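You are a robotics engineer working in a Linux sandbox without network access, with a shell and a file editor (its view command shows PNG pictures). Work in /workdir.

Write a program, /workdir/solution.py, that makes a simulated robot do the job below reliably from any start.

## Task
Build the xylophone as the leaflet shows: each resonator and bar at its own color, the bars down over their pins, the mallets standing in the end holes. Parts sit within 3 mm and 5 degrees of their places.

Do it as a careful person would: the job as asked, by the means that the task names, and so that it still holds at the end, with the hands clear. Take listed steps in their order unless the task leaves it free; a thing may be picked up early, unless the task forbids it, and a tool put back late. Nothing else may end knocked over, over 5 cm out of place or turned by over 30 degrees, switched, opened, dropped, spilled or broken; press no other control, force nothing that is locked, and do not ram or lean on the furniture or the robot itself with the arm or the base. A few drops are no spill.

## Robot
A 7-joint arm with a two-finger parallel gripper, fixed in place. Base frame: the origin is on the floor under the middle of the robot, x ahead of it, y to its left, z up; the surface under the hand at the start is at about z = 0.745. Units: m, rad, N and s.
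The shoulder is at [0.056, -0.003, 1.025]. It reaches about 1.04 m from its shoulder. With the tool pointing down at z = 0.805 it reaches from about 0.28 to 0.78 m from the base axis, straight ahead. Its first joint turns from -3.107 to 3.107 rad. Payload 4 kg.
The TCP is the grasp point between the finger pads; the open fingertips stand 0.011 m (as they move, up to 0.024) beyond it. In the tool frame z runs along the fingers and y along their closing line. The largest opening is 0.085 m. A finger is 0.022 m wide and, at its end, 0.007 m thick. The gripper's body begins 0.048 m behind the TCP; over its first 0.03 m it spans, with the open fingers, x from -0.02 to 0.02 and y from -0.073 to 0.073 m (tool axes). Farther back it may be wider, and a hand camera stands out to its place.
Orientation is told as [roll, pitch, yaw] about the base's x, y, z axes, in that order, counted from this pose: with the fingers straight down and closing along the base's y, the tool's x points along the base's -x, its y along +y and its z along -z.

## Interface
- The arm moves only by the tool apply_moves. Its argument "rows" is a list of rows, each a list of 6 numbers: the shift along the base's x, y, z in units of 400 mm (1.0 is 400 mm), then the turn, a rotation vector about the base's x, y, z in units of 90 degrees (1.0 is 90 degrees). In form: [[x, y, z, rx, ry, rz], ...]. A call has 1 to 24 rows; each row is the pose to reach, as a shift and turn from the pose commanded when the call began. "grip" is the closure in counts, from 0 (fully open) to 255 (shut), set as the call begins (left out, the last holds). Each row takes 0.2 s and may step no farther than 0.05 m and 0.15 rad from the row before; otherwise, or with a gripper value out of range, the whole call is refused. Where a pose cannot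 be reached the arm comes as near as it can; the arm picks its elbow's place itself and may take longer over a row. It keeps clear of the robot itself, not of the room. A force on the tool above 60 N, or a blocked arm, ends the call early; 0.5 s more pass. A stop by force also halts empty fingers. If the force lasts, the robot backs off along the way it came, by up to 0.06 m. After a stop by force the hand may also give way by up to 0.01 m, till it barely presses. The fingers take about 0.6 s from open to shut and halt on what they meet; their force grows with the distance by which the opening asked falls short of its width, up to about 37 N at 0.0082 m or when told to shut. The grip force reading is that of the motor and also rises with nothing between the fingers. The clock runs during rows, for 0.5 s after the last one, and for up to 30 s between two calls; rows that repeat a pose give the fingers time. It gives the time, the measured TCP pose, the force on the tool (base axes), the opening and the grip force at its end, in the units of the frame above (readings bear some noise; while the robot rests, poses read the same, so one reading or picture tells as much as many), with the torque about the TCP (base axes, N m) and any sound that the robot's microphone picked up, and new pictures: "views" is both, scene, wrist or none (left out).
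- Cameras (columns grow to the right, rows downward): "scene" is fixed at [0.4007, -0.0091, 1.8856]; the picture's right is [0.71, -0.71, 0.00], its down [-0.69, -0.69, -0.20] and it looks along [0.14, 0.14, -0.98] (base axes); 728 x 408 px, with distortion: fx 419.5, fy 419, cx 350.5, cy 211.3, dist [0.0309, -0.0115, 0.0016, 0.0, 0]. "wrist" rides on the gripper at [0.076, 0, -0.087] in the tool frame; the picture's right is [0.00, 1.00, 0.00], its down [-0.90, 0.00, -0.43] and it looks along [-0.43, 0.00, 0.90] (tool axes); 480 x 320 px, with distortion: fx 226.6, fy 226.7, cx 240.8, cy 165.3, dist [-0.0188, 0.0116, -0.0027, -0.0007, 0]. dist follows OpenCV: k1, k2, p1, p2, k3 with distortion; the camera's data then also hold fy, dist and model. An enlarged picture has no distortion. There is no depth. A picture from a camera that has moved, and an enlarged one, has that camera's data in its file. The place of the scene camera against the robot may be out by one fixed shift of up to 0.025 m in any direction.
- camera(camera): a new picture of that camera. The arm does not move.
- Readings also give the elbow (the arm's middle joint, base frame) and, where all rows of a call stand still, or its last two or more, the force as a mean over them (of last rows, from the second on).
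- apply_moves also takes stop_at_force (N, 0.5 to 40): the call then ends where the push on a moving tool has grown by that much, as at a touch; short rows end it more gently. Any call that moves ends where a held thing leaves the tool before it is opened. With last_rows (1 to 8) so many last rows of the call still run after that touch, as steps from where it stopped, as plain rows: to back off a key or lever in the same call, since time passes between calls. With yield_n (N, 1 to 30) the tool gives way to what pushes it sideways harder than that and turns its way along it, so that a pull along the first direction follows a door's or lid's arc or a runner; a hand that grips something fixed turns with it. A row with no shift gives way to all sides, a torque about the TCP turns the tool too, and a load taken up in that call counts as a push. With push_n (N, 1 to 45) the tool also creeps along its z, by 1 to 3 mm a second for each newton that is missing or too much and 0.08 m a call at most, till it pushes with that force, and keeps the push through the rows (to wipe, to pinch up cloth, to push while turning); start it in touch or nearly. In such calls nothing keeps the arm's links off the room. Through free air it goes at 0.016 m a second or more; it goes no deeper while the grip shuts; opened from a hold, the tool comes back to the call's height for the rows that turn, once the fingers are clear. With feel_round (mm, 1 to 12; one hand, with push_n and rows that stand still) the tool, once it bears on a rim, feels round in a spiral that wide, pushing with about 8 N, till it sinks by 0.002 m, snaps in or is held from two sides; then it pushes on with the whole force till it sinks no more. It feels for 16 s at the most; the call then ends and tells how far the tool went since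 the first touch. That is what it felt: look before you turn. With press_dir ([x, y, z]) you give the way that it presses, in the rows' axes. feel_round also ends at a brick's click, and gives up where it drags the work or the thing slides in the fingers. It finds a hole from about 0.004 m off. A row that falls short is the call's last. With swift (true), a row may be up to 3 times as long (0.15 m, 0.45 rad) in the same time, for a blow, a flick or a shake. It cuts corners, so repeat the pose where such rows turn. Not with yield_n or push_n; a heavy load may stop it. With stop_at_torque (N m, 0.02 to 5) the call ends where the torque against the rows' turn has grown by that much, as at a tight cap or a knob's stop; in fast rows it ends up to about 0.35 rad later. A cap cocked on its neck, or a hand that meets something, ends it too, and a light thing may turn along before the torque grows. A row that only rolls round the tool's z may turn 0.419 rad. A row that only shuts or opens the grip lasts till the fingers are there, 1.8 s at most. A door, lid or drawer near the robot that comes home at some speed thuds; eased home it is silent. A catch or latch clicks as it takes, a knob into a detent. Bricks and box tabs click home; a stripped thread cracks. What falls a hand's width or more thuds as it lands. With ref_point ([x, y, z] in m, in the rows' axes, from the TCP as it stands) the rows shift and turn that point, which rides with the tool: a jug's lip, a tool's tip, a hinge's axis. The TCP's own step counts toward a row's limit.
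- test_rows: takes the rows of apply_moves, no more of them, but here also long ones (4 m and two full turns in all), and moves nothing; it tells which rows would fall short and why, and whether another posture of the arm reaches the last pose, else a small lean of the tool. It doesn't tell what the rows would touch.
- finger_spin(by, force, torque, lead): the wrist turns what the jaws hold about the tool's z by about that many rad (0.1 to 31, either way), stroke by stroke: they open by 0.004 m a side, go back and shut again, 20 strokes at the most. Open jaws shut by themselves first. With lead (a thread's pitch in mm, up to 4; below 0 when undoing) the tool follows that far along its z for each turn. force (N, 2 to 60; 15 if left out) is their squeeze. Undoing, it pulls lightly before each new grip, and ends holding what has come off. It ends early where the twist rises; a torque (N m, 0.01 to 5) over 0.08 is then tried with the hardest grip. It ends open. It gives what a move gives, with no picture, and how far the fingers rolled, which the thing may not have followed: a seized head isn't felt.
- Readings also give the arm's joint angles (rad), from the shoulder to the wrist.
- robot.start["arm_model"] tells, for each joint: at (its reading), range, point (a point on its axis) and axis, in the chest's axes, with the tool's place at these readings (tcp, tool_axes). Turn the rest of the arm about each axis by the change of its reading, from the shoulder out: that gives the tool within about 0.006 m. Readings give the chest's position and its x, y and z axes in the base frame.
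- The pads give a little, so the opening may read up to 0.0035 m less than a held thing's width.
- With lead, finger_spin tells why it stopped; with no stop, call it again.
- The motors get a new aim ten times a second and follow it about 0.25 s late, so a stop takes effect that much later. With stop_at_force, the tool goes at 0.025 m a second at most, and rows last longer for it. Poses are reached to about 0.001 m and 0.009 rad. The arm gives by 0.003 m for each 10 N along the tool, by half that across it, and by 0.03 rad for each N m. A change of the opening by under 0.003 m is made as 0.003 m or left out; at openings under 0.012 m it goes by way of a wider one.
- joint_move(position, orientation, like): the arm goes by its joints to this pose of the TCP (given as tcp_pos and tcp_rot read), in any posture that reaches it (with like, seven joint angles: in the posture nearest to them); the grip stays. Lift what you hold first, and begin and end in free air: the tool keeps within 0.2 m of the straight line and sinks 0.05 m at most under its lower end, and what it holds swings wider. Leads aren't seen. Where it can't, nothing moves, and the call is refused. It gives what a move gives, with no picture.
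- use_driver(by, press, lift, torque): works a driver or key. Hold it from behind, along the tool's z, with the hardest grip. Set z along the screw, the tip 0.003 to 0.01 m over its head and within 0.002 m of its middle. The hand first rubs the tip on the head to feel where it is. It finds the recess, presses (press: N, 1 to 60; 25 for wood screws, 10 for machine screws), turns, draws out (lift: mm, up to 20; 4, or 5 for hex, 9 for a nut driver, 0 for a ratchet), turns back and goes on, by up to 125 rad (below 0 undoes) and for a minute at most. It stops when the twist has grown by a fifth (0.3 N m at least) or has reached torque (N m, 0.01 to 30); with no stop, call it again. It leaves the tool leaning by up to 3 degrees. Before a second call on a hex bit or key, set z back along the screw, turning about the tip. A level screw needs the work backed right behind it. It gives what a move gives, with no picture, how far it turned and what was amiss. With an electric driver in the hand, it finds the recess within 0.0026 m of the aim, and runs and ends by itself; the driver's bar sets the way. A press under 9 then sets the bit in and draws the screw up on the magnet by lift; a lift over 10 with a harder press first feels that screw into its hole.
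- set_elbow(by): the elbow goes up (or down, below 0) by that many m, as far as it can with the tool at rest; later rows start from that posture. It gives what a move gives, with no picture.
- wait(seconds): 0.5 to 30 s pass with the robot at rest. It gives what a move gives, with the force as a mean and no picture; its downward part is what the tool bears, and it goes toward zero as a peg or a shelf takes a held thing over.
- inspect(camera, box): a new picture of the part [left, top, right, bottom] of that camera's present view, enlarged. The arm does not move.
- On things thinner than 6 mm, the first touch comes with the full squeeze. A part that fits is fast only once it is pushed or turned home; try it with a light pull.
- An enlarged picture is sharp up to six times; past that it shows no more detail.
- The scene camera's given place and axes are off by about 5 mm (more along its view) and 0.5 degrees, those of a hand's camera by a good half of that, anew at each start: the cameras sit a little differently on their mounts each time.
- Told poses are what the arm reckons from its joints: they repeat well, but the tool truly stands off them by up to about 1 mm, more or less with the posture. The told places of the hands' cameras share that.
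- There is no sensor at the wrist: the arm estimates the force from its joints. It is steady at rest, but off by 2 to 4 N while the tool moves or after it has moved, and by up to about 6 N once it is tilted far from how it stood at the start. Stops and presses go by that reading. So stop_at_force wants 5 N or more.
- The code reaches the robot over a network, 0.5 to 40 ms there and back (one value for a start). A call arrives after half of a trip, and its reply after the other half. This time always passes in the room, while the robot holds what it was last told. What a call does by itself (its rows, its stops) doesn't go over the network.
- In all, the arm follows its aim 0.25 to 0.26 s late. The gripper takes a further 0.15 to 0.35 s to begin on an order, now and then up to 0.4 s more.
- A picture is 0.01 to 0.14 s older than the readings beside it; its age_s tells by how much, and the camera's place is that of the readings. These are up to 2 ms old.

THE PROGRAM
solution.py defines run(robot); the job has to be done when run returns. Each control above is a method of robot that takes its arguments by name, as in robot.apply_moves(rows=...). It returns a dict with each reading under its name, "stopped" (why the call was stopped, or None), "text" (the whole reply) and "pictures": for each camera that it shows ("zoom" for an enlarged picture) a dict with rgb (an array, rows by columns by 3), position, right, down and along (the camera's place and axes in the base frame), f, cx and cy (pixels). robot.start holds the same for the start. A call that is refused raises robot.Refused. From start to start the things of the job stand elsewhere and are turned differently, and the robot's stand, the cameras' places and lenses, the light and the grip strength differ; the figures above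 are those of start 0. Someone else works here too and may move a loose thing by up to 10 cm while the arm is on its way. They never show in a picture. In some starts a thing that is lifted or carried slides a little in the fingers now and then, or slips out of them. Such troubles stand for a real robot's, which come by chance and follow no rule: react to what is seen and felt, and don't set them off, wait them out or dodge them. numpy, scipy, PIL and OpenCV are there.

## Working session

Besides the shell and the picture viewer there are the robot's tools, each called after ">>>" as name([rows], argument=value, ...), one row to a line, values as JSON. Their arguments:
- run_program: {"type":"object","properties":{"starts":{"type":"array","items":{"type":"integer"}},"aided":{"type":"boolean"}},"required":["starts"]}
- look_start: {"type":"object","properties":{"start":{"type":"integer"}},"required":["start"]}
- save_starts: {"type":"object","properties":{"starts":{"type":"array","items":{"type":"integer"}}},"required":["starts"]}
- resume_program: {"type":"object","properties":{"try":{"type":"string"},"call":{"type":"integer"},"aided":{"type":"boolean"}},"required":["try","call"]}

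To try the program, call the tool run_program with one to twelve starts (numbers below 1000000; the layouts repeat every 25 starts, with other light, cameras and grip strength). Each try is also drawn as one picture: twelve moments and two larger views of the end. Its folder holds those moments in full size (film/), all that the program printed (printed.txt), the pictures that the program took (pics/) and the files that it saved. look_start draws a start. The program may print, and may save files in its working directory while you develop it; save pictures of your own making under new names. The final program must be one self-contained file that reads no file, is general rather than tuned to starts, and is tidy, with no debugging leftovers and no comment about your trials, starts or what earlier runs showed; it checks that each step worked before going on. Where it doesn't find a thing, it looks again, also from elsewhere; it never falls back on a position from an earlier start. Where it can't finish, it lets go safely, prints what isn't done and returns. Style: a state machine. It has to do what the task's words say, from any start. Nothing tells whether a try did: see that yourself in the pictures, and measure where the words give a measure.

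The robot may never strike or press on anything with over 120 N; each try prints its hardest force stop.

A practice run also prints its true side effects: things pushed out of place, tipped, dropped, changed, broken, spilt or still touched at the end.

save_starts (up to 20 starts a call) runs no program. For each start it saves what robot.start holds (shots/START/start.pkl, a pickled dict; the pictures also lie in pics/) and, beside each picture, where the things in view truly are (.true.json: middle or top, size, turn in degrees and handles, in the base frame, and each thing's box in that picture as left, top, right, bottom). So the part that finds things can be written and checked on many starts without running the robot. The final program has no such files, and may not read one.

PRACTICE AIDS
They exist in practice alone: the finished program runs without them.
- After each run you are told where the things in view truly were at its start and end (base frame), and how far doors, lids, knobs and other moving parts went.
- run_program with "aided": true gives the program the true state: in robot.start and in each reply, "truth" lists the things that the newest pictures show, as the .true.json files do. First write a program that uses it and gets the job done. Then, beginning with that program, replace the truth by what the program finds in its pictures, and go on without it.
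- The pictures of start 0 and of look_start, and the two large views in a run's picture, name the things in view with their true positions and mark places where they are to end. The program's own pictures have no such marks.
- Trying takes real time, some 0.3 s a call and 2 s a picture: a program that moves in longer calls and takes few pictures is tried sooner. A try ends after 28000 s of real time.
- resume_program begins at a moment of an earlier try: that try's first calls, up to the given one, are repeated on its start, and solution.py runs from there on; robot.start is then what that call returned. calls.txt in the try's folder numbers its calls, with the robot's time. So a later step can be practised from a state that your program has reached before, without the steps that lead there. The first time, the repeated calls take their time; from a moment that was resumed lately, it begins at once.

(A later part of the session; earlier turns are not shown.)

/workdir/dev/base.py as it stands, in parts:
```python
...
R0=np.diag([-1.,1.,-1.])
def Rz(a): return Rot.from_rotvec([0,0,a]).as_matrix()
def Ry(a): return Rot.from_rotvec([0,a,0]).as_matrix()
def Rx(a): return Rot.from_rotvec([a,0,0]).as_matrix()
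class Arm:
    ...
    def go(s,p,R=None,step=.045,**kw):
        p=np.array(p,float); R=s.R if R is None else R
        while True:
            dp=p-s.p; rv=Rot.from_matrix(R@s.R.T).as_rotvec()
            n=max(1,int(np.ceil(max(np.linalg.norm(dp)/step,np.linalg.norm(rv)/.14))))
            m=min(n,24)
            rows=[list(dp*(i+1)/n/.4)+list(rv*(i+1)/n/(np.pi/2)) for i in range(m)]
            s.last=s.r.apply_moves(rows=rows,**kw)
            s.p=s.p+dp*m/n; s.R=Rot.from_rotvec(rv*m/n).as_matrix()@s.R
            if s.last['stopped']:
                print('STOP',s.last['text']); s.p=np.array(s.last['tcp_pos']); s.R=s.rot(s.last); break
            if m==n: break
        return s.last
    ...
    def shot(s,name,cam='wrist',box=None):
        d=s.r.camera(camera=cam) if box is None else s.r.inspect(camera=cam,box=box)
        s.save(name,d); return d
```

View /workdir/pics/a.png

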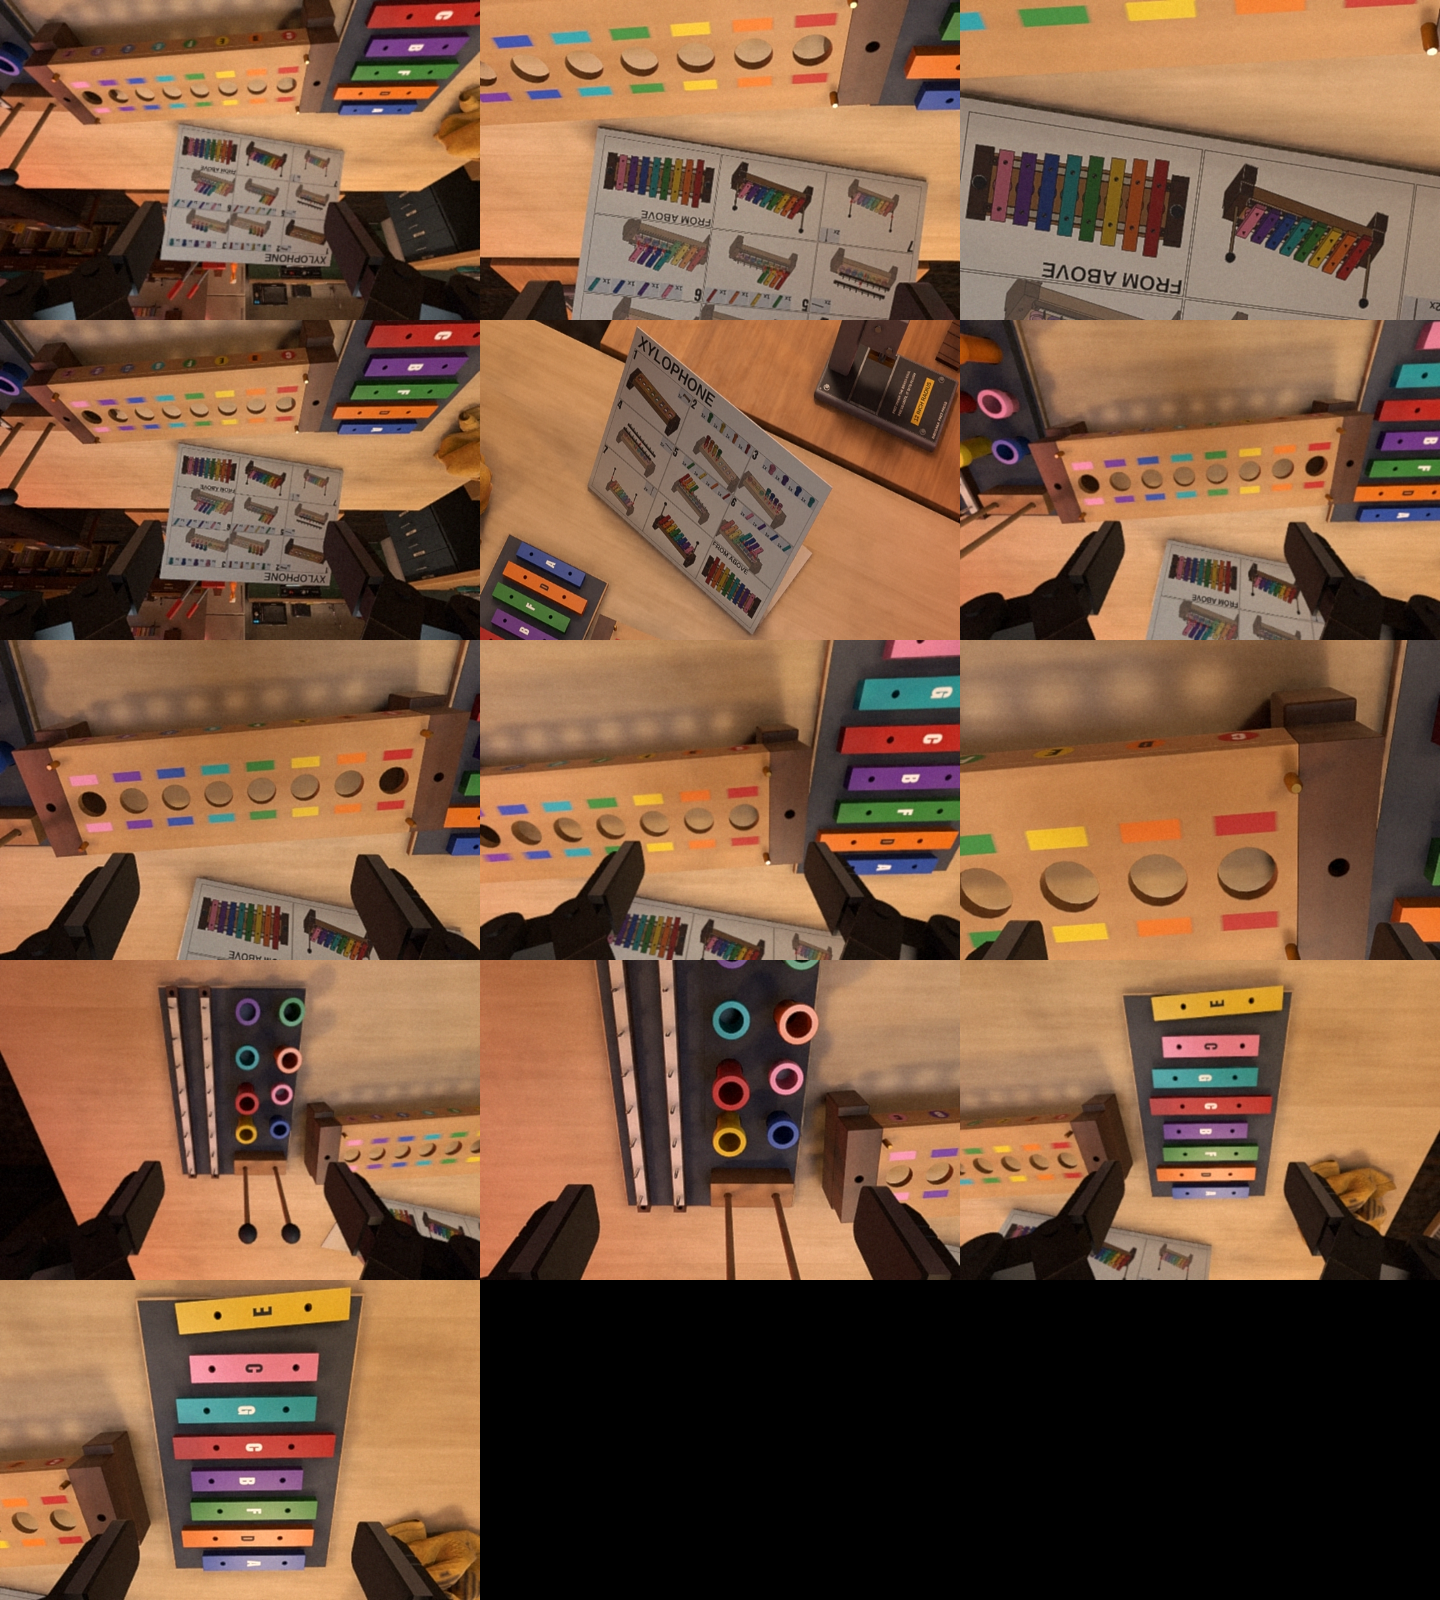

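```bash
cd /workdir; cat >> dev/base.py <<'EOF'
    def mosaic(s,name,box,z=4,cam='wrist'):
        W,H=(480,320) if cam=='wrist' else (728,408)
        w,h=W/z,H/z
        l,t,r,b=box
        nx=int(np.ceil((r-l)/(w*.95))); ny=int(np.ceil((b-t)/(h*.95)))
        ps=[]
        for y in (np.linspace(t,b-h,ny) if ny>1 else [(t+b-h)/2]):
            for x in (np.linspace(l,r-w,nx) if nx>1 else [(l+r-w)/2]):
                d=s.r.inspect(camera=cam,box=[int(x),int(y),int(x+w),int(y+h)]); ps.append(d['pictures']['zoom'])
        f=ps[0]['f']
        ex=np.array([[(0-p['cx'])/p['f'],(0-p['cy'])/p['f'],(p['rgb'].shape[1]-1-p['cx'])/p['f'],(p['rgb'].shape[0]-1-p['cy'])/p['f']] for p in ps])
        cx,cy=-ex[:,0].min()*f,-ex[:,1].min()*f
        size=(int(ex[:,2].max()*f+cx)+1,int(ex[:,3].max()*f+cy)+1)
        out=np.zeros((size[1],size[0],3),np.uint8)
        for p in ps:
            k=f/p['f']; M=np.array([[k,0,cx-k*p['cx']],[0,k,cy-k*p['cy']]])
            im=cv2.warpAffine(p['rgb'],M,size); m=cv2.warpAffine(np.ones(p['rgb'].shape[:2],np.float32),M,size)>.999
            out[m]=im[m]
        P=dict(ps[-1]); P.update(rgb=out,f=f,cx=cx,cy=cy,tcp=d['tcp_pos'] if 'tcp_pos' in d else s.last['tcp_pos'],rot=s.last['tcp_rot'],keys=list(d))
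        pickle.dump(P,open(name+'.pkl','wb')); cv2.imwrite(name+'.png',out[:,:,::-1])
        return P
    def hold(s,t=.5): s.last=s.r.wait(seconds=t)
EOF
cat dev/base.py > solution.py; cat >> solution.py <<'EOF'
def run(robot):
    a=Arm(robot)
    a.go([.35,-.1,1.15]); 
    a.go([.6,.08,1.0],Ry(-.8)@R0); a.hold()
    a.mosaic('leaf',[110,50,380,260],4)
    a.go([.58,.0,.98],R0); a.hold()
    a.mosaic('frame',[30,60,450,220],4)
    a.go([.5,.0,.9],Ry(-.7)@R0); a.hold()
    a.mosaic('frameside',[0,0,480,200],3)
    a.go([.5,.0,1.1],R0)
    a.go([.42,-.34,1.1],R0)
    a.go([.42,-.34,.98],R0); a.hold()
    a.mosaic('tray',[120,0,360,320],4)
    a.go([.44,-.32,1.0],Rz(-np.pi/2)@R0); a.hold()
    a.mosaic('tray2',[0,60,480,260],4)
    a.go([.44,-.28,.95],Rz(-np.pi/2)@Ry(-.6)@R0); a.hold()
    a.mosaic('tray3',[40,0,480,240],3)
    print(a.last['text'])
EOF
```

```text
(no output)
```

>>> run_program(starts=[5])

```text
start 5: the program ran to its end; ended at 29 s after 83 calls; force stops 0; side effects: none; picture: runs/005_start5/film.png
truly, at the start (base frame, m): xylophone frame middle [0.564, -0.003, 0.793], turned -85.0 degrees; red resonator middle [0.486, -0.313, 0.795], turned -90.0 degrees; red xylophone bar middle [0.495, 0.332, 0.761], turned 1.0 degrees; orange resonator middle [0.428, -0.257, 0.791], turned -90.0 degrees; orange xylophone bar middle [0.621, 0.326, 0.761], turned 1.0 degrees; yellow resonator middle [0.544, -0.313, 0.787], turned -90.0 degrees; yellow xylophone bar middle [0.36, 0.337, 0.761], turned -175.0 degrees; green resonator middle [0.37, -0.257, 0.785], turned -90.0 degrees; green xylophone bar middle [0.579, 0.333, 0.761], turned 1.0 degrees; teal resonator middle [0.428, -0.313, 0.781], turned -90.0 degrees; teal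 xylophone bar middle [0.453, 0.323, 0.761], turned 1.0 degrees; blue resonator middle [0.544, -0.257, 0.778], turned -90.0 degrees; blue xylophone bar middle [0.663, 0.335, 0.761], turned 1.0 degrees; purple resonator middle [0.37, -0.313, 0.776], turned -90.0 degrees; purple xylophone bar middle [0.537, 0.325, 0.761], turned 1.0 degrees; pink resonator middle [0.486, -0.257, 0.774], turned -90.0 degrees
truly, at the end (base frame, m): xylophone frame middle [0.564, -0.003, 0.793], turned -85.0 degrees; red resonator middle [0.486, -0.313, 0.795], turned -90.0 degrees; red xylophone bar middle [0.495, 0.332, 0.761], turned 1.0 degrees; orange resonator middle [0.428, -0.257, 0.791], turned -90.0 degrees; orange xylophone bar middle [0.621, 0.326, 0.761], turned 1.0 degrees; yellow resonator middle [0.544, -0.313, 0.787], turned -90.0 degrees; yellow xylophone bar middle [0.36, 0.337, 0.761], turned -175.0 degrees; green resonator middle [0.37, -0.257, 0.785], turned -90.0 degrees; green xylophone bar middle [0.579, 0.333, 0.761], turned 1.0 degrees; teal resonator middle [0.428, -0.313, 0.781], turned -90.0 degrees; teal xylophone bar middle [0.453, 0.323, 0.761], turned 1.0 degrees; blue resonator middle [0.544, -0.257, 0.778], turned -90.0 degrees; blue xylophone bar middle [0.663, 0.335, 0.761], turned 1.0 degrees; purple resonator middle [0.37, -0.313, 0.776], turned -90.0 degrees; purple xylophone bar middle [0.537, 0.325, 0.761], turned 1.0 degrees; pink resonator middle [0.486, -0.257, 0.774], turned -90.0 degrees
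time_s: 29.0
tcp_pos: [0.4461, -0.2531, 0.9498]
tcp_rot: [-0.002, -0.602, -1.574]
contact_force: [2.2, -0.3, 1.4]
mean force: [2.3, -0.46, 1.39]
ft_torque: [-0.03, 0.25, -0.29]
finger_gap: 0.0852
grip_force: 0.1
joint angles: [-0.967, 0.744, -1.232, 1.88, 1.285, 1.491, 0.857]
elbow: [0.211, -0.236, 1.3381]
chest position: [-0.0, -0.0001, 1.0248]
chest axes: [[1.0, 0.0, 0.0], [0.0, 1.0, 0.0], [0.0, 0.0, 1.0]]
```

```bash
cd /workdir/runs/005_start5; python3 -c "
import cv2
cv2.imwrite('/workdir/pics/a.png',cv2.imread('leaf.png')[::-1,::-1])"
```

```text
(no output)
```

View /workdir/pics/a.png

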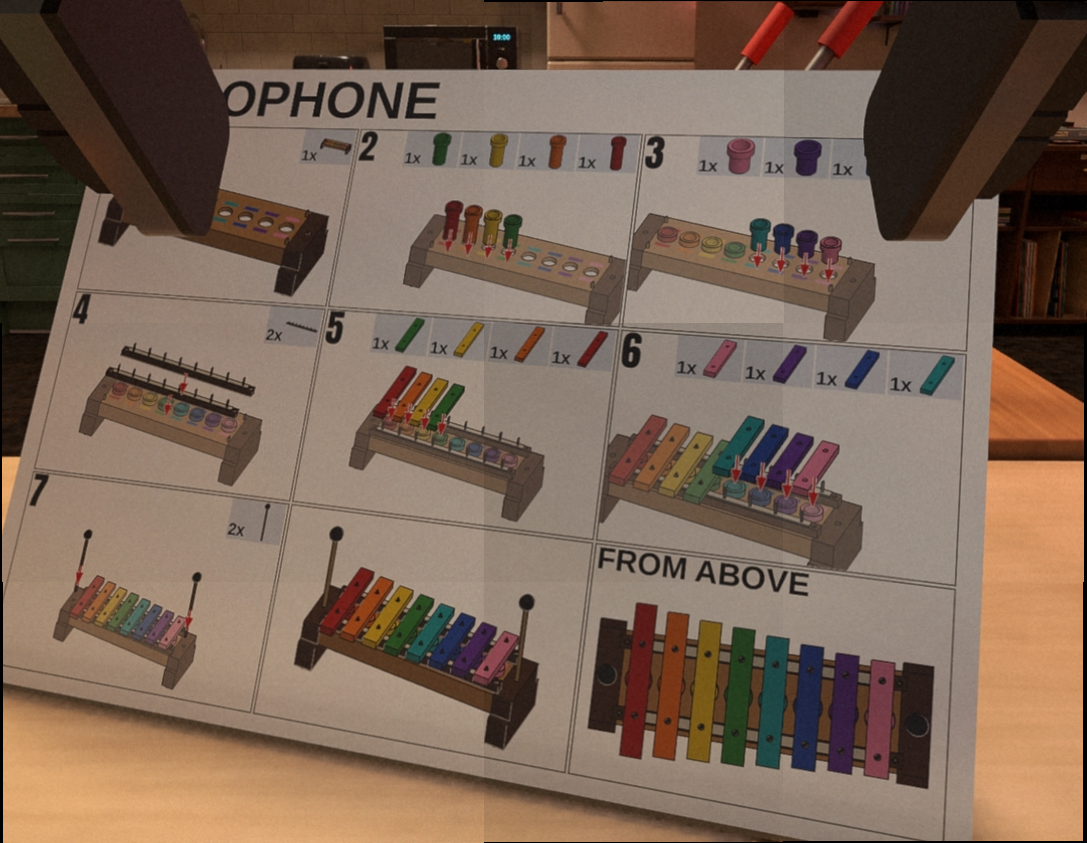

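View /workdir/runs/005_start5/frame.png

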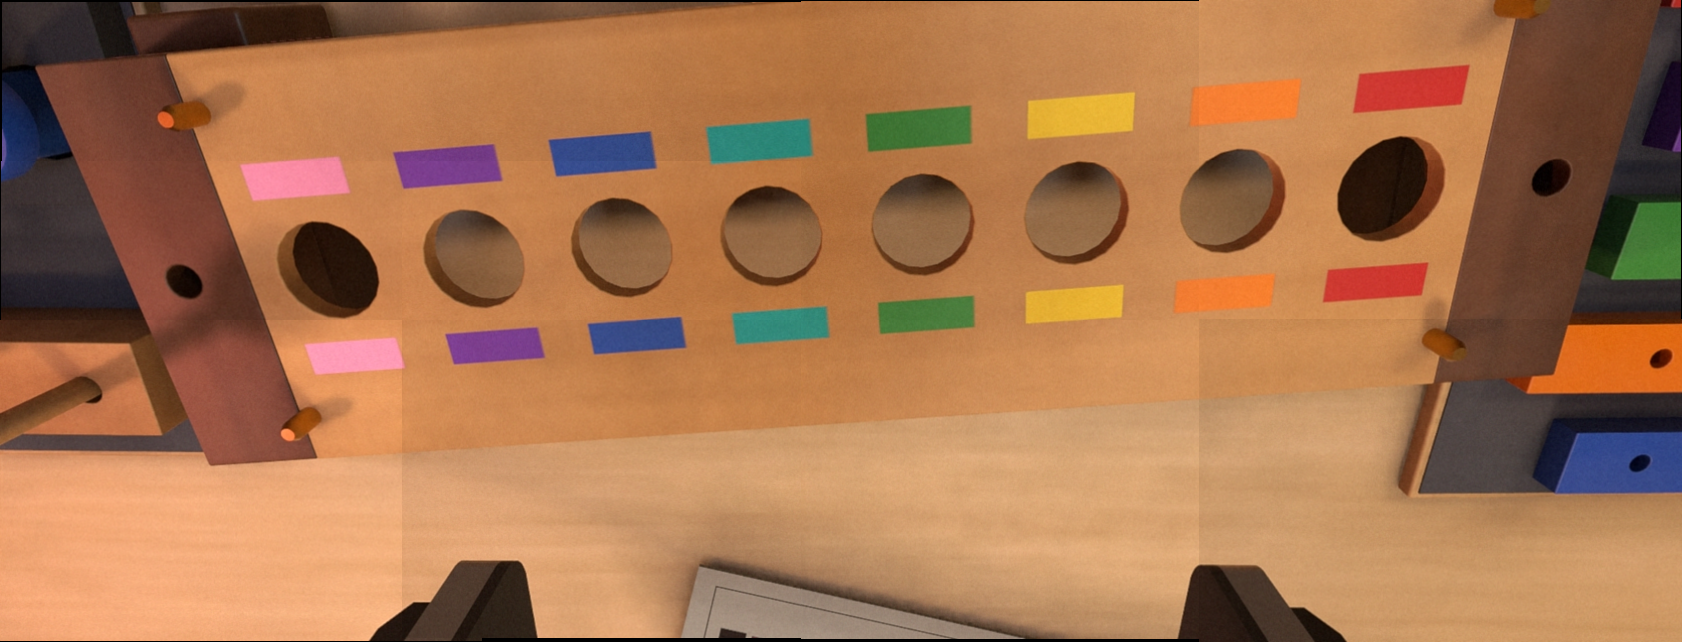

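View /workdir/runs/005_start5/frameside.png

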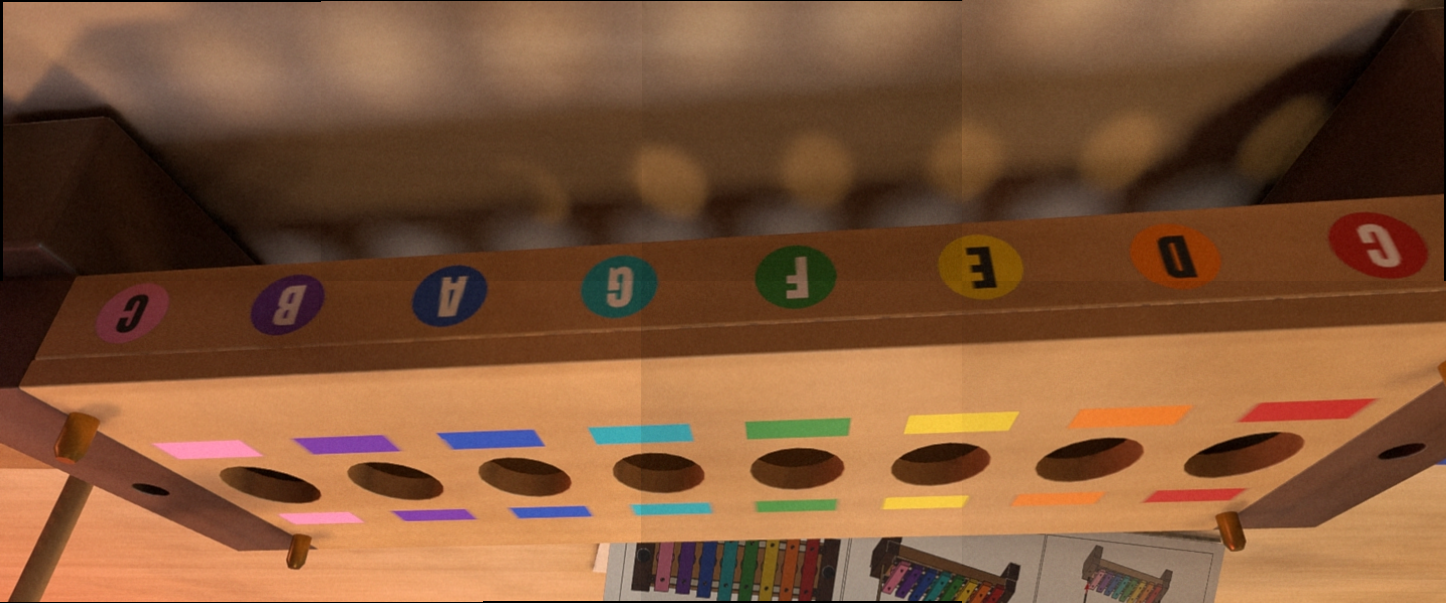

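View /workdir/runs/005_start5/tray2.png

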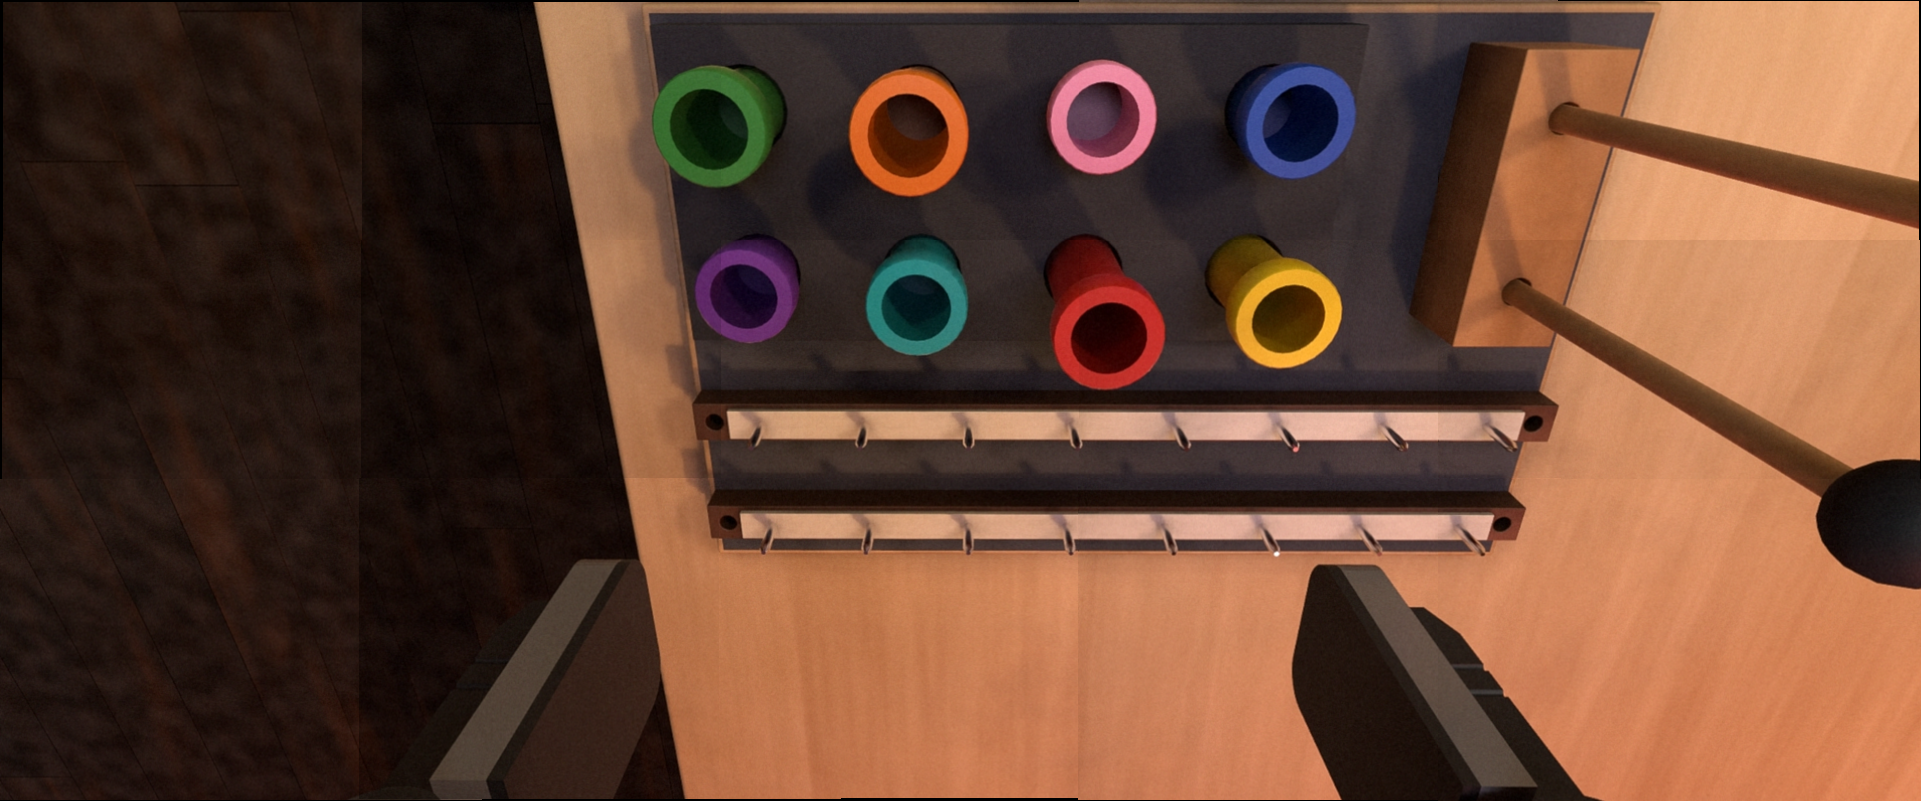

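View /workdir/runs/005_start5/tray3.png

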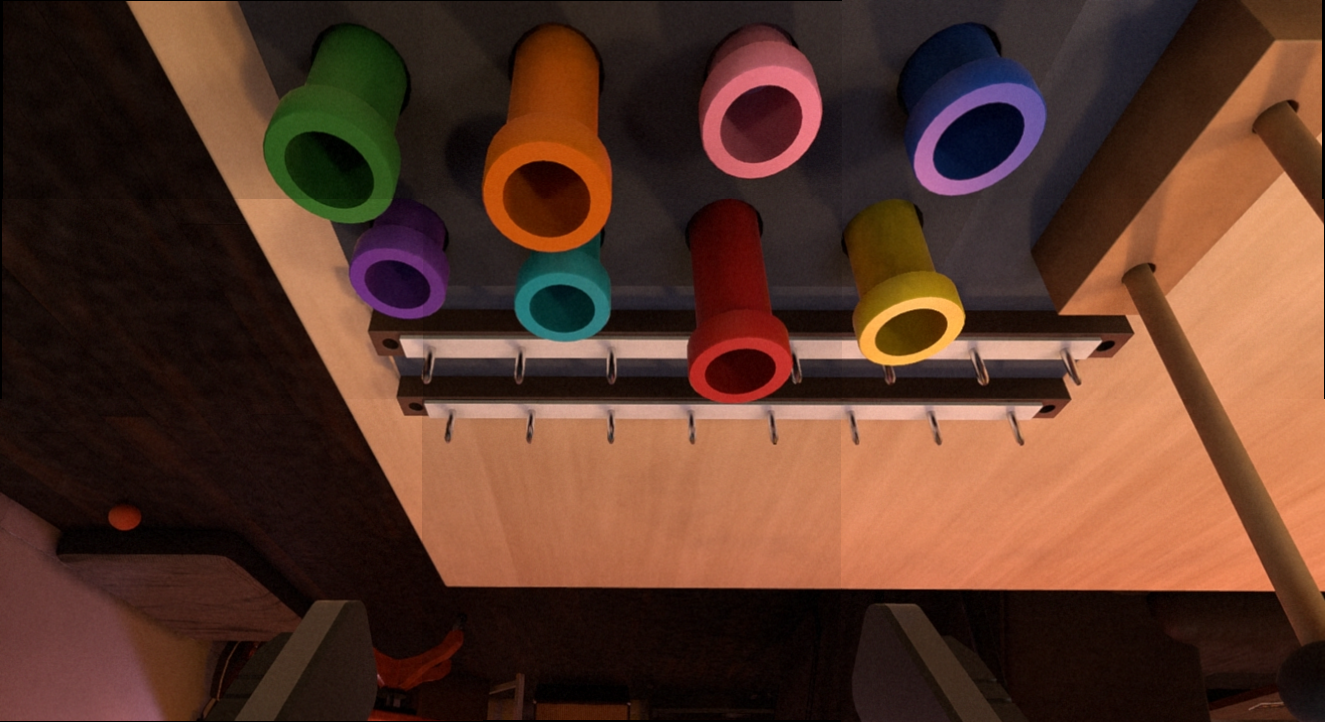

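```bash
cd /workdir; cat > dev/geo.py <<'EOF'
import numpy as np, cv2, pickle, json
def load(f):
    d=pickle.load(open(f,'rb'))
    if 'pictures' in d: 
        P=dict(list(d['pictures'].values())[-1]); P['reply']=d; return P
    return d
def loadpng(f):
    P={k:(np.array(v) if isinstance(v,list) else v) for k,v in json.load(open(f[:-4]+'.json')).items()}
    P['rgb']=cv2.imread(f)[:,:,::-1].copy(); return P
def axes(P):
    A=np.array([P['right'],P['down'],P['along']],float); U,_,V=np.linalg.svd(A); return U@V
def proj(P,X):
    c=(np.asarray(X)-P['position'])@axes(P).T
    x,y=c[...,0]/c[...,2],c[...,1]/c[...,2]
    if 'dist' in P:
        k1,k2,p1,p2,k3=P['dist']; r=x*x+y*y; g=1+k1*r+k2*r*r
        x,y=x*g+2*p1*x*y+p2*(r+2*x*x),y*g+p1*(r+2*y*y)+2*p2*x*y
    return np.stack([P['f']*x+P['cx'],P.get('fy',P['f'])*y+P['cy']],-1)
def ray(P,u,v):
    d=np.array([(u-P['cx'])/P['f'],(v-P['cy'])/P['f'],1])@axes(P); return d/np.linalg.norm(d)
def onz(P,u,v,z):
    d=ray(P,u,v); return P['position']+d*(z-P['position'][2])/d[2]
def tri(obs):
    A=np.zeros((3,3));b=np.zeros(3)
    for P,u,v in obs:
        d=ray(P,u,v);M=np.eye(3)-np.outer(d,d);A+=M;b+=M@P['position']
    X=np.linalg.solve(A,b)
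    return X,[np.linalg.norm(np.cross(X-P['position'],ray(P,u,v))) for P,u,v in obs]
def rect(P,c,yaw,ext,res,grid=0):
    xs=np.arange(-ext[0],ext[0],res);ys=np.arange(-ext[1],ext[1],res)
    gx,gy=np.meshgrid(xs,-ys)
    X=np.stack([c[0]+gx*np.cos(yaw)-gy*np.sin(yaw),c[1]+gx*np.sin(yaw)+gy*np.cos(yaw),gx*0+c[2]],-1)
    uv=proj(P,X).astype(np.float32)
    im=cv2.remap(P['rgb'],uv[...,0],uv[...,1],cv2.INTER_LINEAR)
    if grid:
        for k in np.arange(-40,41)*grid:
            im[:8,np.abs(xs-k)<res/2]=255; im[np.abs(ys-k)<res/2,:8]=255
    return im
def show(im,f='/workdir/pics/a.png'): cv2.imwrite(f,im[:,:,::-1])
EOF
cd dev; python3 -c "
from geo import *
np.set_printoptions(precision=4,suppress=True)
D='../runs/005_start5/'
F=load(D+'frame.pkl');S=load(D+'frameside.pkl');T=load(D+'tray.pkl');T2=load(D+'tray2.pkl');T3=load(D+'tray3.pkl')
print(F['keys'])
for P in F,S,T,T2,T3: print(P['position'],P['tcp'],P['rot'],P['f'])
for n,a,b in [('pinkmark',(241,165),(152,443)),('redmark',(1469,66),(1376,399)),('dowel',(165,119),(66,455)),('dowel',(288,434),(296,567)),('endhole',(184,282),(150,489)),('endhole',(1552,177),(1401,451)),('green',(866,114),(746,423))]:
    print(n,*tri([(F,*a),(S,*b)]))
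for n,a,b in [('railhole',(714,422),(390,344)),('railhole',(1533,423),(1106,345)),('railhole',(728,523),(415,407)),('railhole',(1502,523),(1047,409)),('felt',(727,411),(400,339)),('pin',(968,447),(611,383)),('pin',(967,553),(610,443)),('pinbase',(969,426),(612,350)),('mal',(1565,118),(1276,117)),('mal',(1517,292),(1138,275)),('red',(1109,338),(739,368)),('pink',(1102,118),(761,122))]:
    print(n,*tri([(T2,*a),(T3,*b)]))
"
```

```text
['stopped', 'text', '3.93 times; it has an f, cx and cy of its own', 'pictures']
[0.5033 0.0008 1.0668] [0.5803, 0.0003, 0.98] [-0.004, -0.002, 0.005] 899.8
[0.385  0.0015 0.9179] [0.4996, 0.0008, 0.9003] [-0.004, -0.7, 0.0] 677.8
[ 0.3488 -0.3119  1.0661] [0.4258, -0.3127, 0.9797] [-0.003, -0.003, -0.004] 903.6
[ 0.446  -0.2163  1.0857] [0.4461, -0.2933, 0.9991] [-0.002, -0.003, -1.576] 899.5
[ 0.4463 -0.1408  0.9779] [0.4461, -0.2531, 0.9498] [-0.002, -0.602, -1.574] 676.0
pinkmark [ 0.5452 -0.1546  0.8295] [np.float64(0.0006398566992489922), np.float64(0.0006398566992490005)]
redmark [0.5192 0.1523 0.8315] [np.float64(7.870420383194847e-05), np.float64(7.870420383191261e-05)]
dowel [ 0.5328 -0.1629  0.8399] [np.float64(0.0008334423295193351), np.float64(0.0008334423295194803)]
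dowel [ 0.6172 -0.1546  0.8406] [np.float64(0.0009536391099601884), np.float64(0.0009536391099602821)]
endhole [ 0.5768 -0.1798  0.8285] [np.float64(0.0005464088426559133), np.float64(0.000546408842655954)]
endhole [0.5456 0.1821 0.8309] [np.float64(2.1290608679156866e-05), np.float64(2.1290608679174515e-05)]
green [0.5312 0.006  0.8311] [np.float64(0.00021023732592598553), np.float64(0.00021023732592598162)]
railhole [ 0.3467 -0.3714  0.7656] [np.float64(0.0006425001653464609), np.float64(0.0006425001653463329)]
railhole [ 0.67   -0.372   0.7661] [np.float64(0.0006502246300294138), np.float64(0.0006502246300294456)]
railhole [ 0.3465 -0.4186  0.7651] [np.float64(0.0004899508653105121), np.float64(0.0004899508653106883)]
railhole [ 0.6687 -0.4176  0.7673] [np.float64(0.0005900923622794044), np.float64(0.0005900923622793405)]
felt [ 0.3532 -0.3653  0.7682] [np.float64(0.0006764779278241374), np.float64(0.0006764779278240831)]
pin [ 0.447  -0.3705  0.789 ] [np.float64(0.00047521607682552314), np.float64(0.00047521607682567894)]
pin [ 0.4467 -0.4185  0.7876] [np.float64(0.0005448280609554055), np.float64(0.000544828060955513)]
pinbase [ 0.4475 -0.3715  0.7692] [np.float64(0.0005000996529750805), np.float64(0.0005000996529750195)]
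mal [ 0.6352 -0.2542  0.7886] [np.float64(0.0004099109165026836), np.float64(0.0004099109165027585)]
mal [ 0.6348 -0.3112  0.7888] [np.float64(0.00029356219562226793), np.float64(0.0002935621956222573)]
red [ 0.489  -0.3118  0.8311] [np.float64(7.537536401667949e-05), np.float64(7.537536401653174e-05)]
pink [ 0.489  -0.2535  0.7913] [np.float64(0.00038452006043101627), np.float64(0.0003845200604309664)]
```

```bash
cd /workdir; cat > /tmp/p.py <<'EOF'
import re
s=open('/workdir/dev/base.py').read()
s=s.replace("""            s.p=s.p+dp*m/n; s.R=Rot.from_rotvec(rv*m/n).as_matrix()@s.R
""","""            s.p=s.p+dp*m/n; s.R=Rot.from_rotvec(rv*m/n).as_matrix()@s.R
            if np.linalg.norm(s.p-s.last['tcp_pos'])>.003: print('OFF',s.p,s.last['text'])
""")
open('/workdir/dev/base.py','w').write(s)
EOF
python3 /tmp/p.py
cat dev/base.py > solution.py; cat >> solution.py <<'EOF'
def run(robot):
    a=Arm(robot)
    c=np.array([.564,-.003,.83])
    k=0
    def cam(R,d,off=(0,0,0)):
        al=R@np.array([-.43,0,.9]); return c+off-al*d-R@np.array([.076,0,-.087])
    for yaw,tilt,roll,d in [(0,0,0,.24),(0,.3,0,.24),(0,-.3,0,.24),(0,0,.35,.24),(0,0,-.35,.24),(.8,0,0,.26),(1.57,0,0,.26),(-.8,0,0,.26),(-1.57,0,0,.26),(0,0,0,.33)]:
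        R=Rz(yaw)@Rx(roll)@Ry(tilt)@R0
        a.go(cam(R,d),R); 
        print(k,a.last['tcp_pos'],a.last['tcp_rot'],a.last['joint angles'],a.p.round(4))
        d=a.shot(f'c{k}_0',box=[0,0,480,320])
        a.hold(); print(a.last['tcp_pos'],a.last['tcp_rot'])
        d=a.shot(f'c{k}_1',box=[120,60,360,220])
        a.mosaic(f'c{k}_m',[20,20,460,300],2)
        k+=1
    a.go([.5,0,1.1],R0)
    a.go([.42,-.34,1.1],R0); print(a.last['text'])
    a.go([.62,-.28,1.1],R0); print(a.last['text'])
    d=robot.camera(camera='wrist'); print(d.get('truth'))
    a.mosaic('mal0',[120,40,360,260],3)
    d=robot.inspect(camera='wrist',box=[200,100,280,180]); print(d.get('truth'))
    a.go([.56,-.28,1.0],Ry(-.8)@R0); a.hold()
    a.mosaic('mal1',[120,0,360,260],3)
    p=np.array(a.last['tcp_pos']); 
    P=robot.camera(camera='scene')['pictures']['scene']
    q=(p+[-.08,0,.08]-P['position']); u=P['cx']+P['f']*(q@P['right'])/(q@P['along']); v=P['cy']+P['f']*(q@P['down'])/(q@P['along'])
    a.shot('hand','scene',box=[u-120,v-67,u+120,v+67])
EOF
```

```text
(no output)
```

>>> run_program(starts=[5], aided=true)

```text
start 5: the program ran to its end; ended at 40 s after 101 calls; force stops 0; side effects: none; picture: runs/006_start5/film.png
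truly, at the start (base frame, m): xylophone frame middle [0.564, -0.003, 0.793], turned -85.0 degrees; red resonator middle [0.486, -0.313, 0.795], turned -90.0 degrees; red xylophone bar middle [0.495, 0.332, 0.761], turned 1.0 degrees; orange resonator middle [0.428, -0.257, 0.791], turned -90.0 degrees; orange xylophone bar middle [0.621, 0.326, 0.761], turned 1.0 degrees; yellow resonator middle [0.544, -0.313, 0.787], turned -90.0 degrees; yellow xylophone bar middle [0.36, 0.337, 0.761], turned -175.0 degrees; green resonator middle [0.37, -0.257, 0.785], turned -90.0 degrees; green xylophone bar middle [0.579, 0.333, 0.761], turned 1.0 degrees; teal resonator middle [0.428, -0.313, 0.781], turned -90.0 degrees; teal xylophone bar middle [0.453, 0.323, 0.761], turned 1.0 degrees; blue resonator middle [0.544, -0.257, 0.778], turned -90.0 degrees; blue xylophone bar middle [0.663, 0.335, 0.761], turned 1.0 degrees; purple resonator middle [0.37, -0.313, 0.776], turned -90.0 degrees; purple xylophone bar middle [0.537, 0.325, 0.761], turned 1.0 degrees; pink resonator middle [0.486, -0.257, 0.774], turned -90.0 degrees
truly, at the end (base frame, m): xylophone frame middle [0.564, -0.003, 0.793], turned -85.0 degrees; red resonator middle [0.486, -0.313, 0.795], turned -90.0 degrees; red xylophone bar middle [0.495, 0.332, 0.761], turned 1.0 degrees; orange resonator middle [0.428, -0.257, 0.791], turned -90.0 degrees; orange xylophone bar middle [0.621, 0.326, 0.761], turned 1.0 degrees; yellow resonator middle [0.544, -0.313, 0.787], turned -90.0 degrees; yellow xylophone bar middle [0.36, 0.337, 0.761], turned -175.0 degrees; green resonator middle [0.37, -0.257, 0.785], turned -90.0 degrees; green xylophone bar middle [0.579, 0.333, 0.761], turned 1.0 degrees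; teal xylophone bar middle [0.453, 0.323, 0.761], turned 1.0 degrees; blue resonator middle [0.544, -0.257, 0.778], turned -90.0 degrees; blue xylophone bar middle [0.663, 0.335, 0.761], turned 1.0 degrees; purple xylophone bar middle [0.537, 0.325, 0.761], turned 1.0 degrees; pink xylophone bar middle [0.411, 0.33, 0.761], turned 1.0 degrees; pin rail middle [0.505, -0.373, 0.773], turned 0.0 degrees; xylophone mallet middle [0.627, -0.257, 0.851], turned -90.0 degrees
32, 0.761], 'size': [0.026, 0.18, 0.013], 'yaw': 1.0, 'tilt': 0, 'foot_top_z': [0.755, 0.768]}, {'name': 'orange resonator', 'centre': [0.428, -0.257, 0.791], 'size': [0.033, 0.031, 0.071], 'yaw': -90.0, 'tilt': 0, 'foot_top_z': [0.755, 0.826]}, {'name': 'orange xylophone bar', 'centre': [0.621, 0.326, 0.761], 'size': [0.026, 0.17, 0.013], 'yaw': 1.0, 'tilt': 0, 'foot_top_z': [0.755, 0.768]}, {'name': 'yellow resonator', 'centre': [0.544, -0.313, 0.787], 'size': [0.033, 0.031, 0.063], 'yaw': -90.0, 'tilt': 0, 'foot_top_z': [0.755, 0.818]}, {'name': 'yellow xylophone bar', 'centre': [0.36, 0.337, 0.761], 'size': [0.026, 0.16, 0.013], 'yaw': -175.0, 'tilt': 0, 'foot_top_z': [0.755, 0.768]}, {'name': 'green resonator', 'centre': [0.37, -0.257, 0.785], 'size': [0.033, 0.031, 0.059], 'yaw': -90.0, 'tilt': 0, 'foot_top_z': [0.755, 0.814]}, {'name': 'green xylophone bar', 'centre': [0.579, 0.333, 0.761], 'size': [0.026, 0.156, 0.013], 'yaw': 1.0, 'tilt': 0, 'foot_top_z': [0.755, 0.768]}, {'name': 'teal resonator', 'centre': [0.428, -0.313, 0.781], 'size': [0.033, 0.031, 0.053], 'yaw': -90.0, 'tilt': 0, 'foot_top_z': [0.755, 0.808]}, {'name': 'teal xylophone bar', 'centre': [0.453, 0.323, 0.761], 'size': [0.026, 0.147, 0.013], 'yaw': 1.0, 'tilt': 0, 'foot_top_z': [0.755, 0.768]}, {'name': 'blue resonator', 'centre':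 [0.544, -0.257, 0.778], 'size': [0.033, 0.031, 0.047], 'yaw': -90.0, 'tilt': 0, 'foot_top_z': [0.755, 0.802]}, {'name': 'blue xylophone bar', 'centre': [0.663, 0.335, 0.761], 'size': [0.026, 0.139, 0.013], 'yaw': 1.0, 'tilt': 0, 'foot_top_z': [0.755, 0.768]}, {'name': 'purple resonator', 'centre': [0.37, -0.313, 0.776], 'size': [0.033, 0.031, 0.041], 'yaw': -90.0, 'tilt': 0, 'foot_top_z': [0.755, 0.796]}, {'name': 'purple xylophone bar', 'centre': [0.537, 0.325, 0.761], 'size': [0.026, 0.131, 0.013], 'yaw': 1.0, 'tilt': 0, 'foot_top_z': [0.755, 0.768]}, {'name': 'pink resonator', 'centre': [0.486, -0.257, 0.774], 'size': [0.033, 0.031, 0.039], 'yaw': -90.0, 'tilt': 0, 'foot_top_z': [0.755, 0.794]}]
OFF [ 0.56 -0.28  1.  ] time_s: 38.9
tcp_pos: [0.5365, -0.2693, 0.9996]
tcp_rot: [0.59, -0.576, -0.888]
contact_force: [2.6, 0.1, -0.1]
ft_torque: [-0.28, 0.34, -0.35]
finger_gap: 0.0852
grip_force: 0.0
joint angles: [-1.649, 1.117, -1.74, 1.941, 1.412, 0.808, 1.974]
elbow: [0.018, -0.3729, 1.215]
joints allow a turn about the tool's z of: [6.283, -1.047]
chest position: [-0.0, -0.0001, 1.0248]
chest axes: [[1.0, 0.0, 0.0], [0.0, 1.0, 0.0], [0.0, 0.0, 1.0]]
```

```bash
cd /workdir/runs/006_start5; python3 - <<'EOF'
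import re
t=open('printed.txt').read()
for l in t.split('\n'):
    if l.startswith('[{'):
        L=eval(l); print([x['name'] for x in L]); print([x for x in L if 'rail' in x['name'] or 'mallet' in x['name'] or 'pink' in x['name']])
    elif not l.startswith(('chest','ft_','grip_','finger','contact','elbow')): print(l[:300])
EOF
python3 -c "
import cv2,numpy as np,glob
a=cv2.imread('mal0.png');b=cv2.imread('mal1.png');c=cv2.imread(sorted(glob.glob('pics/*zoom.png'))[-1])
h=600
cv2.imwrite('/workdir/pics/a.png',np.hstack([cv2.resize(x,(int(x.shape[1]*h/x.shape[0]),h)) for x in (a,b,c)]))"
```

```text
0 [0.5369, -0.0024, 0.9587] [0.002, 0.002, 0.001] [-0.599, 0.702, -1.049, 1.504, 0.62, 1.299, 2.627] [ 0.5368 -0.003   0.959 ]
[0.5369, -0.0024, 0.9588] [0.0, 0.0, 0.001]
1 [0.5768, -0.0027, 0.9613] [0.004, 0.304, 0.002] [-0.344, 0.955, -0.93, 0.951, 0.6, 1.791, 2.765] [ 0.5761 -0.003   0.9613]
[0.5765, -0.0026, 0.9612] [0.002, 0.304, 0.002]
2 [0.4996, -0.0025, 0.9452] [0.0, -0.306, 0.0] [-0.894, 0.553, -1.271, 1.969, 0.85, 0.846, 2.356] [ 0.4999 -0.003   0.9452]
[0.5001, -0.0028, 0.945] [0.002, -0.3, 0.0]
3 [0.5372, -0.0464, 0.951] [0.351, 0.003, 0.003] [-0.937, 0.948, -1.332, 1.456, 0.585, 1.323, 2.808] [ 0.5368 -0.0472  0.9512]
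[0.5369, -0.0465, 0.9513] [0.348, 0.002, 0.002]
4 [0.5369, 0.0411, 0.9516] [-0.353, -0.002, -0.002] [-0.234, 0.752, -0.976, 1.47, 0.878, 1.52, 2.283] [0.5368 0.0412 0.9512]
[0.5368, 0.0413, 0.9509] [-0.349, 0.001, 0.0]
5 [0.5391, -0.0287, 0.9771] [0.0, 0.0, 0.805] [-0.689, 1.204, -1.873, 1.457, 1.22, 1.892, 3.065] [ 0.5391 -0.0287  0.977 ]
[0.5391, -0.0282, 0.9769] [-0.002, 0.002, 0.805]
OFF [ 0.56397149 -0.03879999  0.977     ] time_s: 16.9
tcp_pos: [0.5397, -0.028, 0.9764]
tcp_rot: [-0.002, -0.002, 0.86]
joint angles: [-0.634, 1.319, -2.042, 1.461, 1.347, 2.051, 3.06]
out of reach, approached as far as the arm can: row 1 (row 1: joint 6, 7 at its end (1 is at the shoulder); short by 0.004 m and 0.07 rad)
joints allow a turn about the tool's z of: [6.283, 0.0]
6 [0.5397, -0.028, 0.9764] [-0.002, -0.002, 0.86] [-0.634, 1.319, -2.042, 1.461, 1.347, 2.051, 3.06] [ 0.564  -0.0388  0.977 ]
[0.5397, -0.0284, 0.9765] [-0.002, -0.002, 0.86]
OFF [0.5390579  0.02268135 0.977     ] time_s: 21.9
tcp_pos: [0.5149, 0.034, 0.9771]
tcp_rot: [-0.003, -0.002, -1.515]
joint angles: [-0.641, 0.833, -1.407, 1.538, 0.822, 1.477, 0.833]
joints allow a turn about the tool's z of: [4.538, -2.443]
7 [0.5149, 0.034, 0.9771] [-0.003, -0.002, -1.515] [-0.641, 0.833, -1.407, 1.538, 0.822, 1.477, 0.833] [0.5391 0.0227 0.977 ]
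[0.515, 0.0338, 0.9768] [-0.003, -0.002, -1.511]
OFF [0.56397149 0.03279999 0.977     ] time_s: 24.8
tcp_pos: [0.5402, 0.0438, 0.9768]
tcp_rot: [-0.005, -0.004, -2.281]
joint angles: [-0.532, 0.759, -1.185, 1.443, 0.698, 1.408, 0.194]
joints allow a turn about the tool's z of: [3.84, -3.142]
8 [0.5402, 0.0438, 0.9768] [-0.005, -0.004, -2.281] [-0.532, 0.759, -1.185, 1.443, 0.698, 1.408, 0.194] [0.564  0.0328 0.977 ]
[0.5401, 0.0434, 0.9766] [-0.005, -0.004, -2.279]
OFF [ 0.4981 -0.003   1.04  ] time_s: 28.8
tcp_pos: [0.4742, 0.0078, 1.039]
tcp_rot: [0.0, -0.003, -0.707]
joint angles: [-0.782, 0.857, -1.712, 1.545, 0.859, 1.695, 1.574]
joints allow a turn about the tool's z of: [5.411, -1.745]
9 [0.4742, 0.0078, 1.039] [0.0, -0.003, -0.707] [-0.782, 0.857, -1.712, 1.545, 0.859, 1.695, 1.574] [ 0.4981 -0.003   1.04  ]
[0.4742, 0.0079, 1.0389] [-0.002, -0.004, -0.71]
OFF [0.5 0.  1.1] time_s: 30.8
tcp_pos: [0.4762, 0.0105, 1.0997]
tcp_rot: [-0.002, -0.003, -0.709]
joint angles: [-0.754, 0.754, -1.684, 1.372, 0.775, 1.794, 1.67]
joints allow a turn about the tool's z of: [5.411, -1.571]
OFF [ 0.42 -0.34  1.1 ] time_s: 33.7
tcp_pos: [0.3968, -0.3287, 1.0998]
tcp_rot: [-0.004, -0.004, -0.71]
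joint angles: [-1.41, 0.808, -1.588, 1.187, 0.855, 1.841, 2.545]
joints allow a turn about the tool's z of: [6.283, -0.524]
time_s: 33.7
tcp_pos: [0.3968, -0.3287, 1.0998]
tcp_rot: [-0.004, -0.004, -0.71]
joint angles: [-1.41, 0.808, -1.588, 1.187, 0.855, 1.841, 2.545]
joints allow a turn about the tool's z of: [6.283, -0.524]
OFF [ 0.62 -0.28  1.1 ] time_s: 36.0
tcp_pos: [0.5955, -0.27, 1.0995]
tcp_rot: [-0.002, -0.002, -0.71]
joint angles: [-0.689, 0.949, -1.297, 0.487, 1.037, 1.993, 2.608]
joints allow a turn about the tool's z of: [5.76, -0.349]
time_s: 36.0
tcp_pos: [0.5955, -0.27, 1.0995]
tcp_rot: [-0.002, -0.002, -0.71]
joint angles: [-0.689, 0.949, -1.297, 0.487, 1.037, 1.993, 2.608]
joints allow a turn about the tool's z of: [5.76, -0.349]
['xylophone frame', 'red resonator', 'red xylophone bar', 'orange resonator', 'orange xylophone bar', 'yellow resonator', 'yellow xylophone bar', 'green resonator', 'green xylophone bar', 'teal resonator', 'teal xylophone bar', 'blue resonator', 'blue xylophone bar', 'purple resonator', 'purple xylophone bar', 'pink resonator']
[{'name': 'pink resonator', 'centre': [0.486, -0.257, 0.774], 'size': [0.033, 0.031, 0.039], 'yaw': -90.0, 'tilt': 0, 'foot_top_z': [0.755, 0.794]}]
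['xylophone frame', 'red resonator', 'red xylophone bar', 'orange resonator', 'orange xylophone bar', 'yellow resonator', 'yellow xylophone bar', 'green resonator', 'green xylophone bar', 'teal resonator', 'teal xylophone bar', 'blue resonator', 'blue xylophone bar', 'purple resonator', 'purple xylophone bar', 'pink resonator']
[{'name': 'pink resonator', 'centre': [0.486, -0.257, 0.774], 'size': [0.033, 0.031, 0.039], 'yaw': -90.0, 'tilt': 0, 'foot_top_z': [0.755, 0.794]}]
OFF [ 0.56 -0.28  1.  ] time_s: 38.9
tcp_pos: [0.5365, -0.2693, 0.9996]
tcp_rot: [0.59, -0.576, -0.888]
joint angles: [-1.649, 1.117, -1.74, 1.941, 1.412, 0.808, 1.974]
joints allow a turn about the tool's z of: [6.283, -1.047]
```

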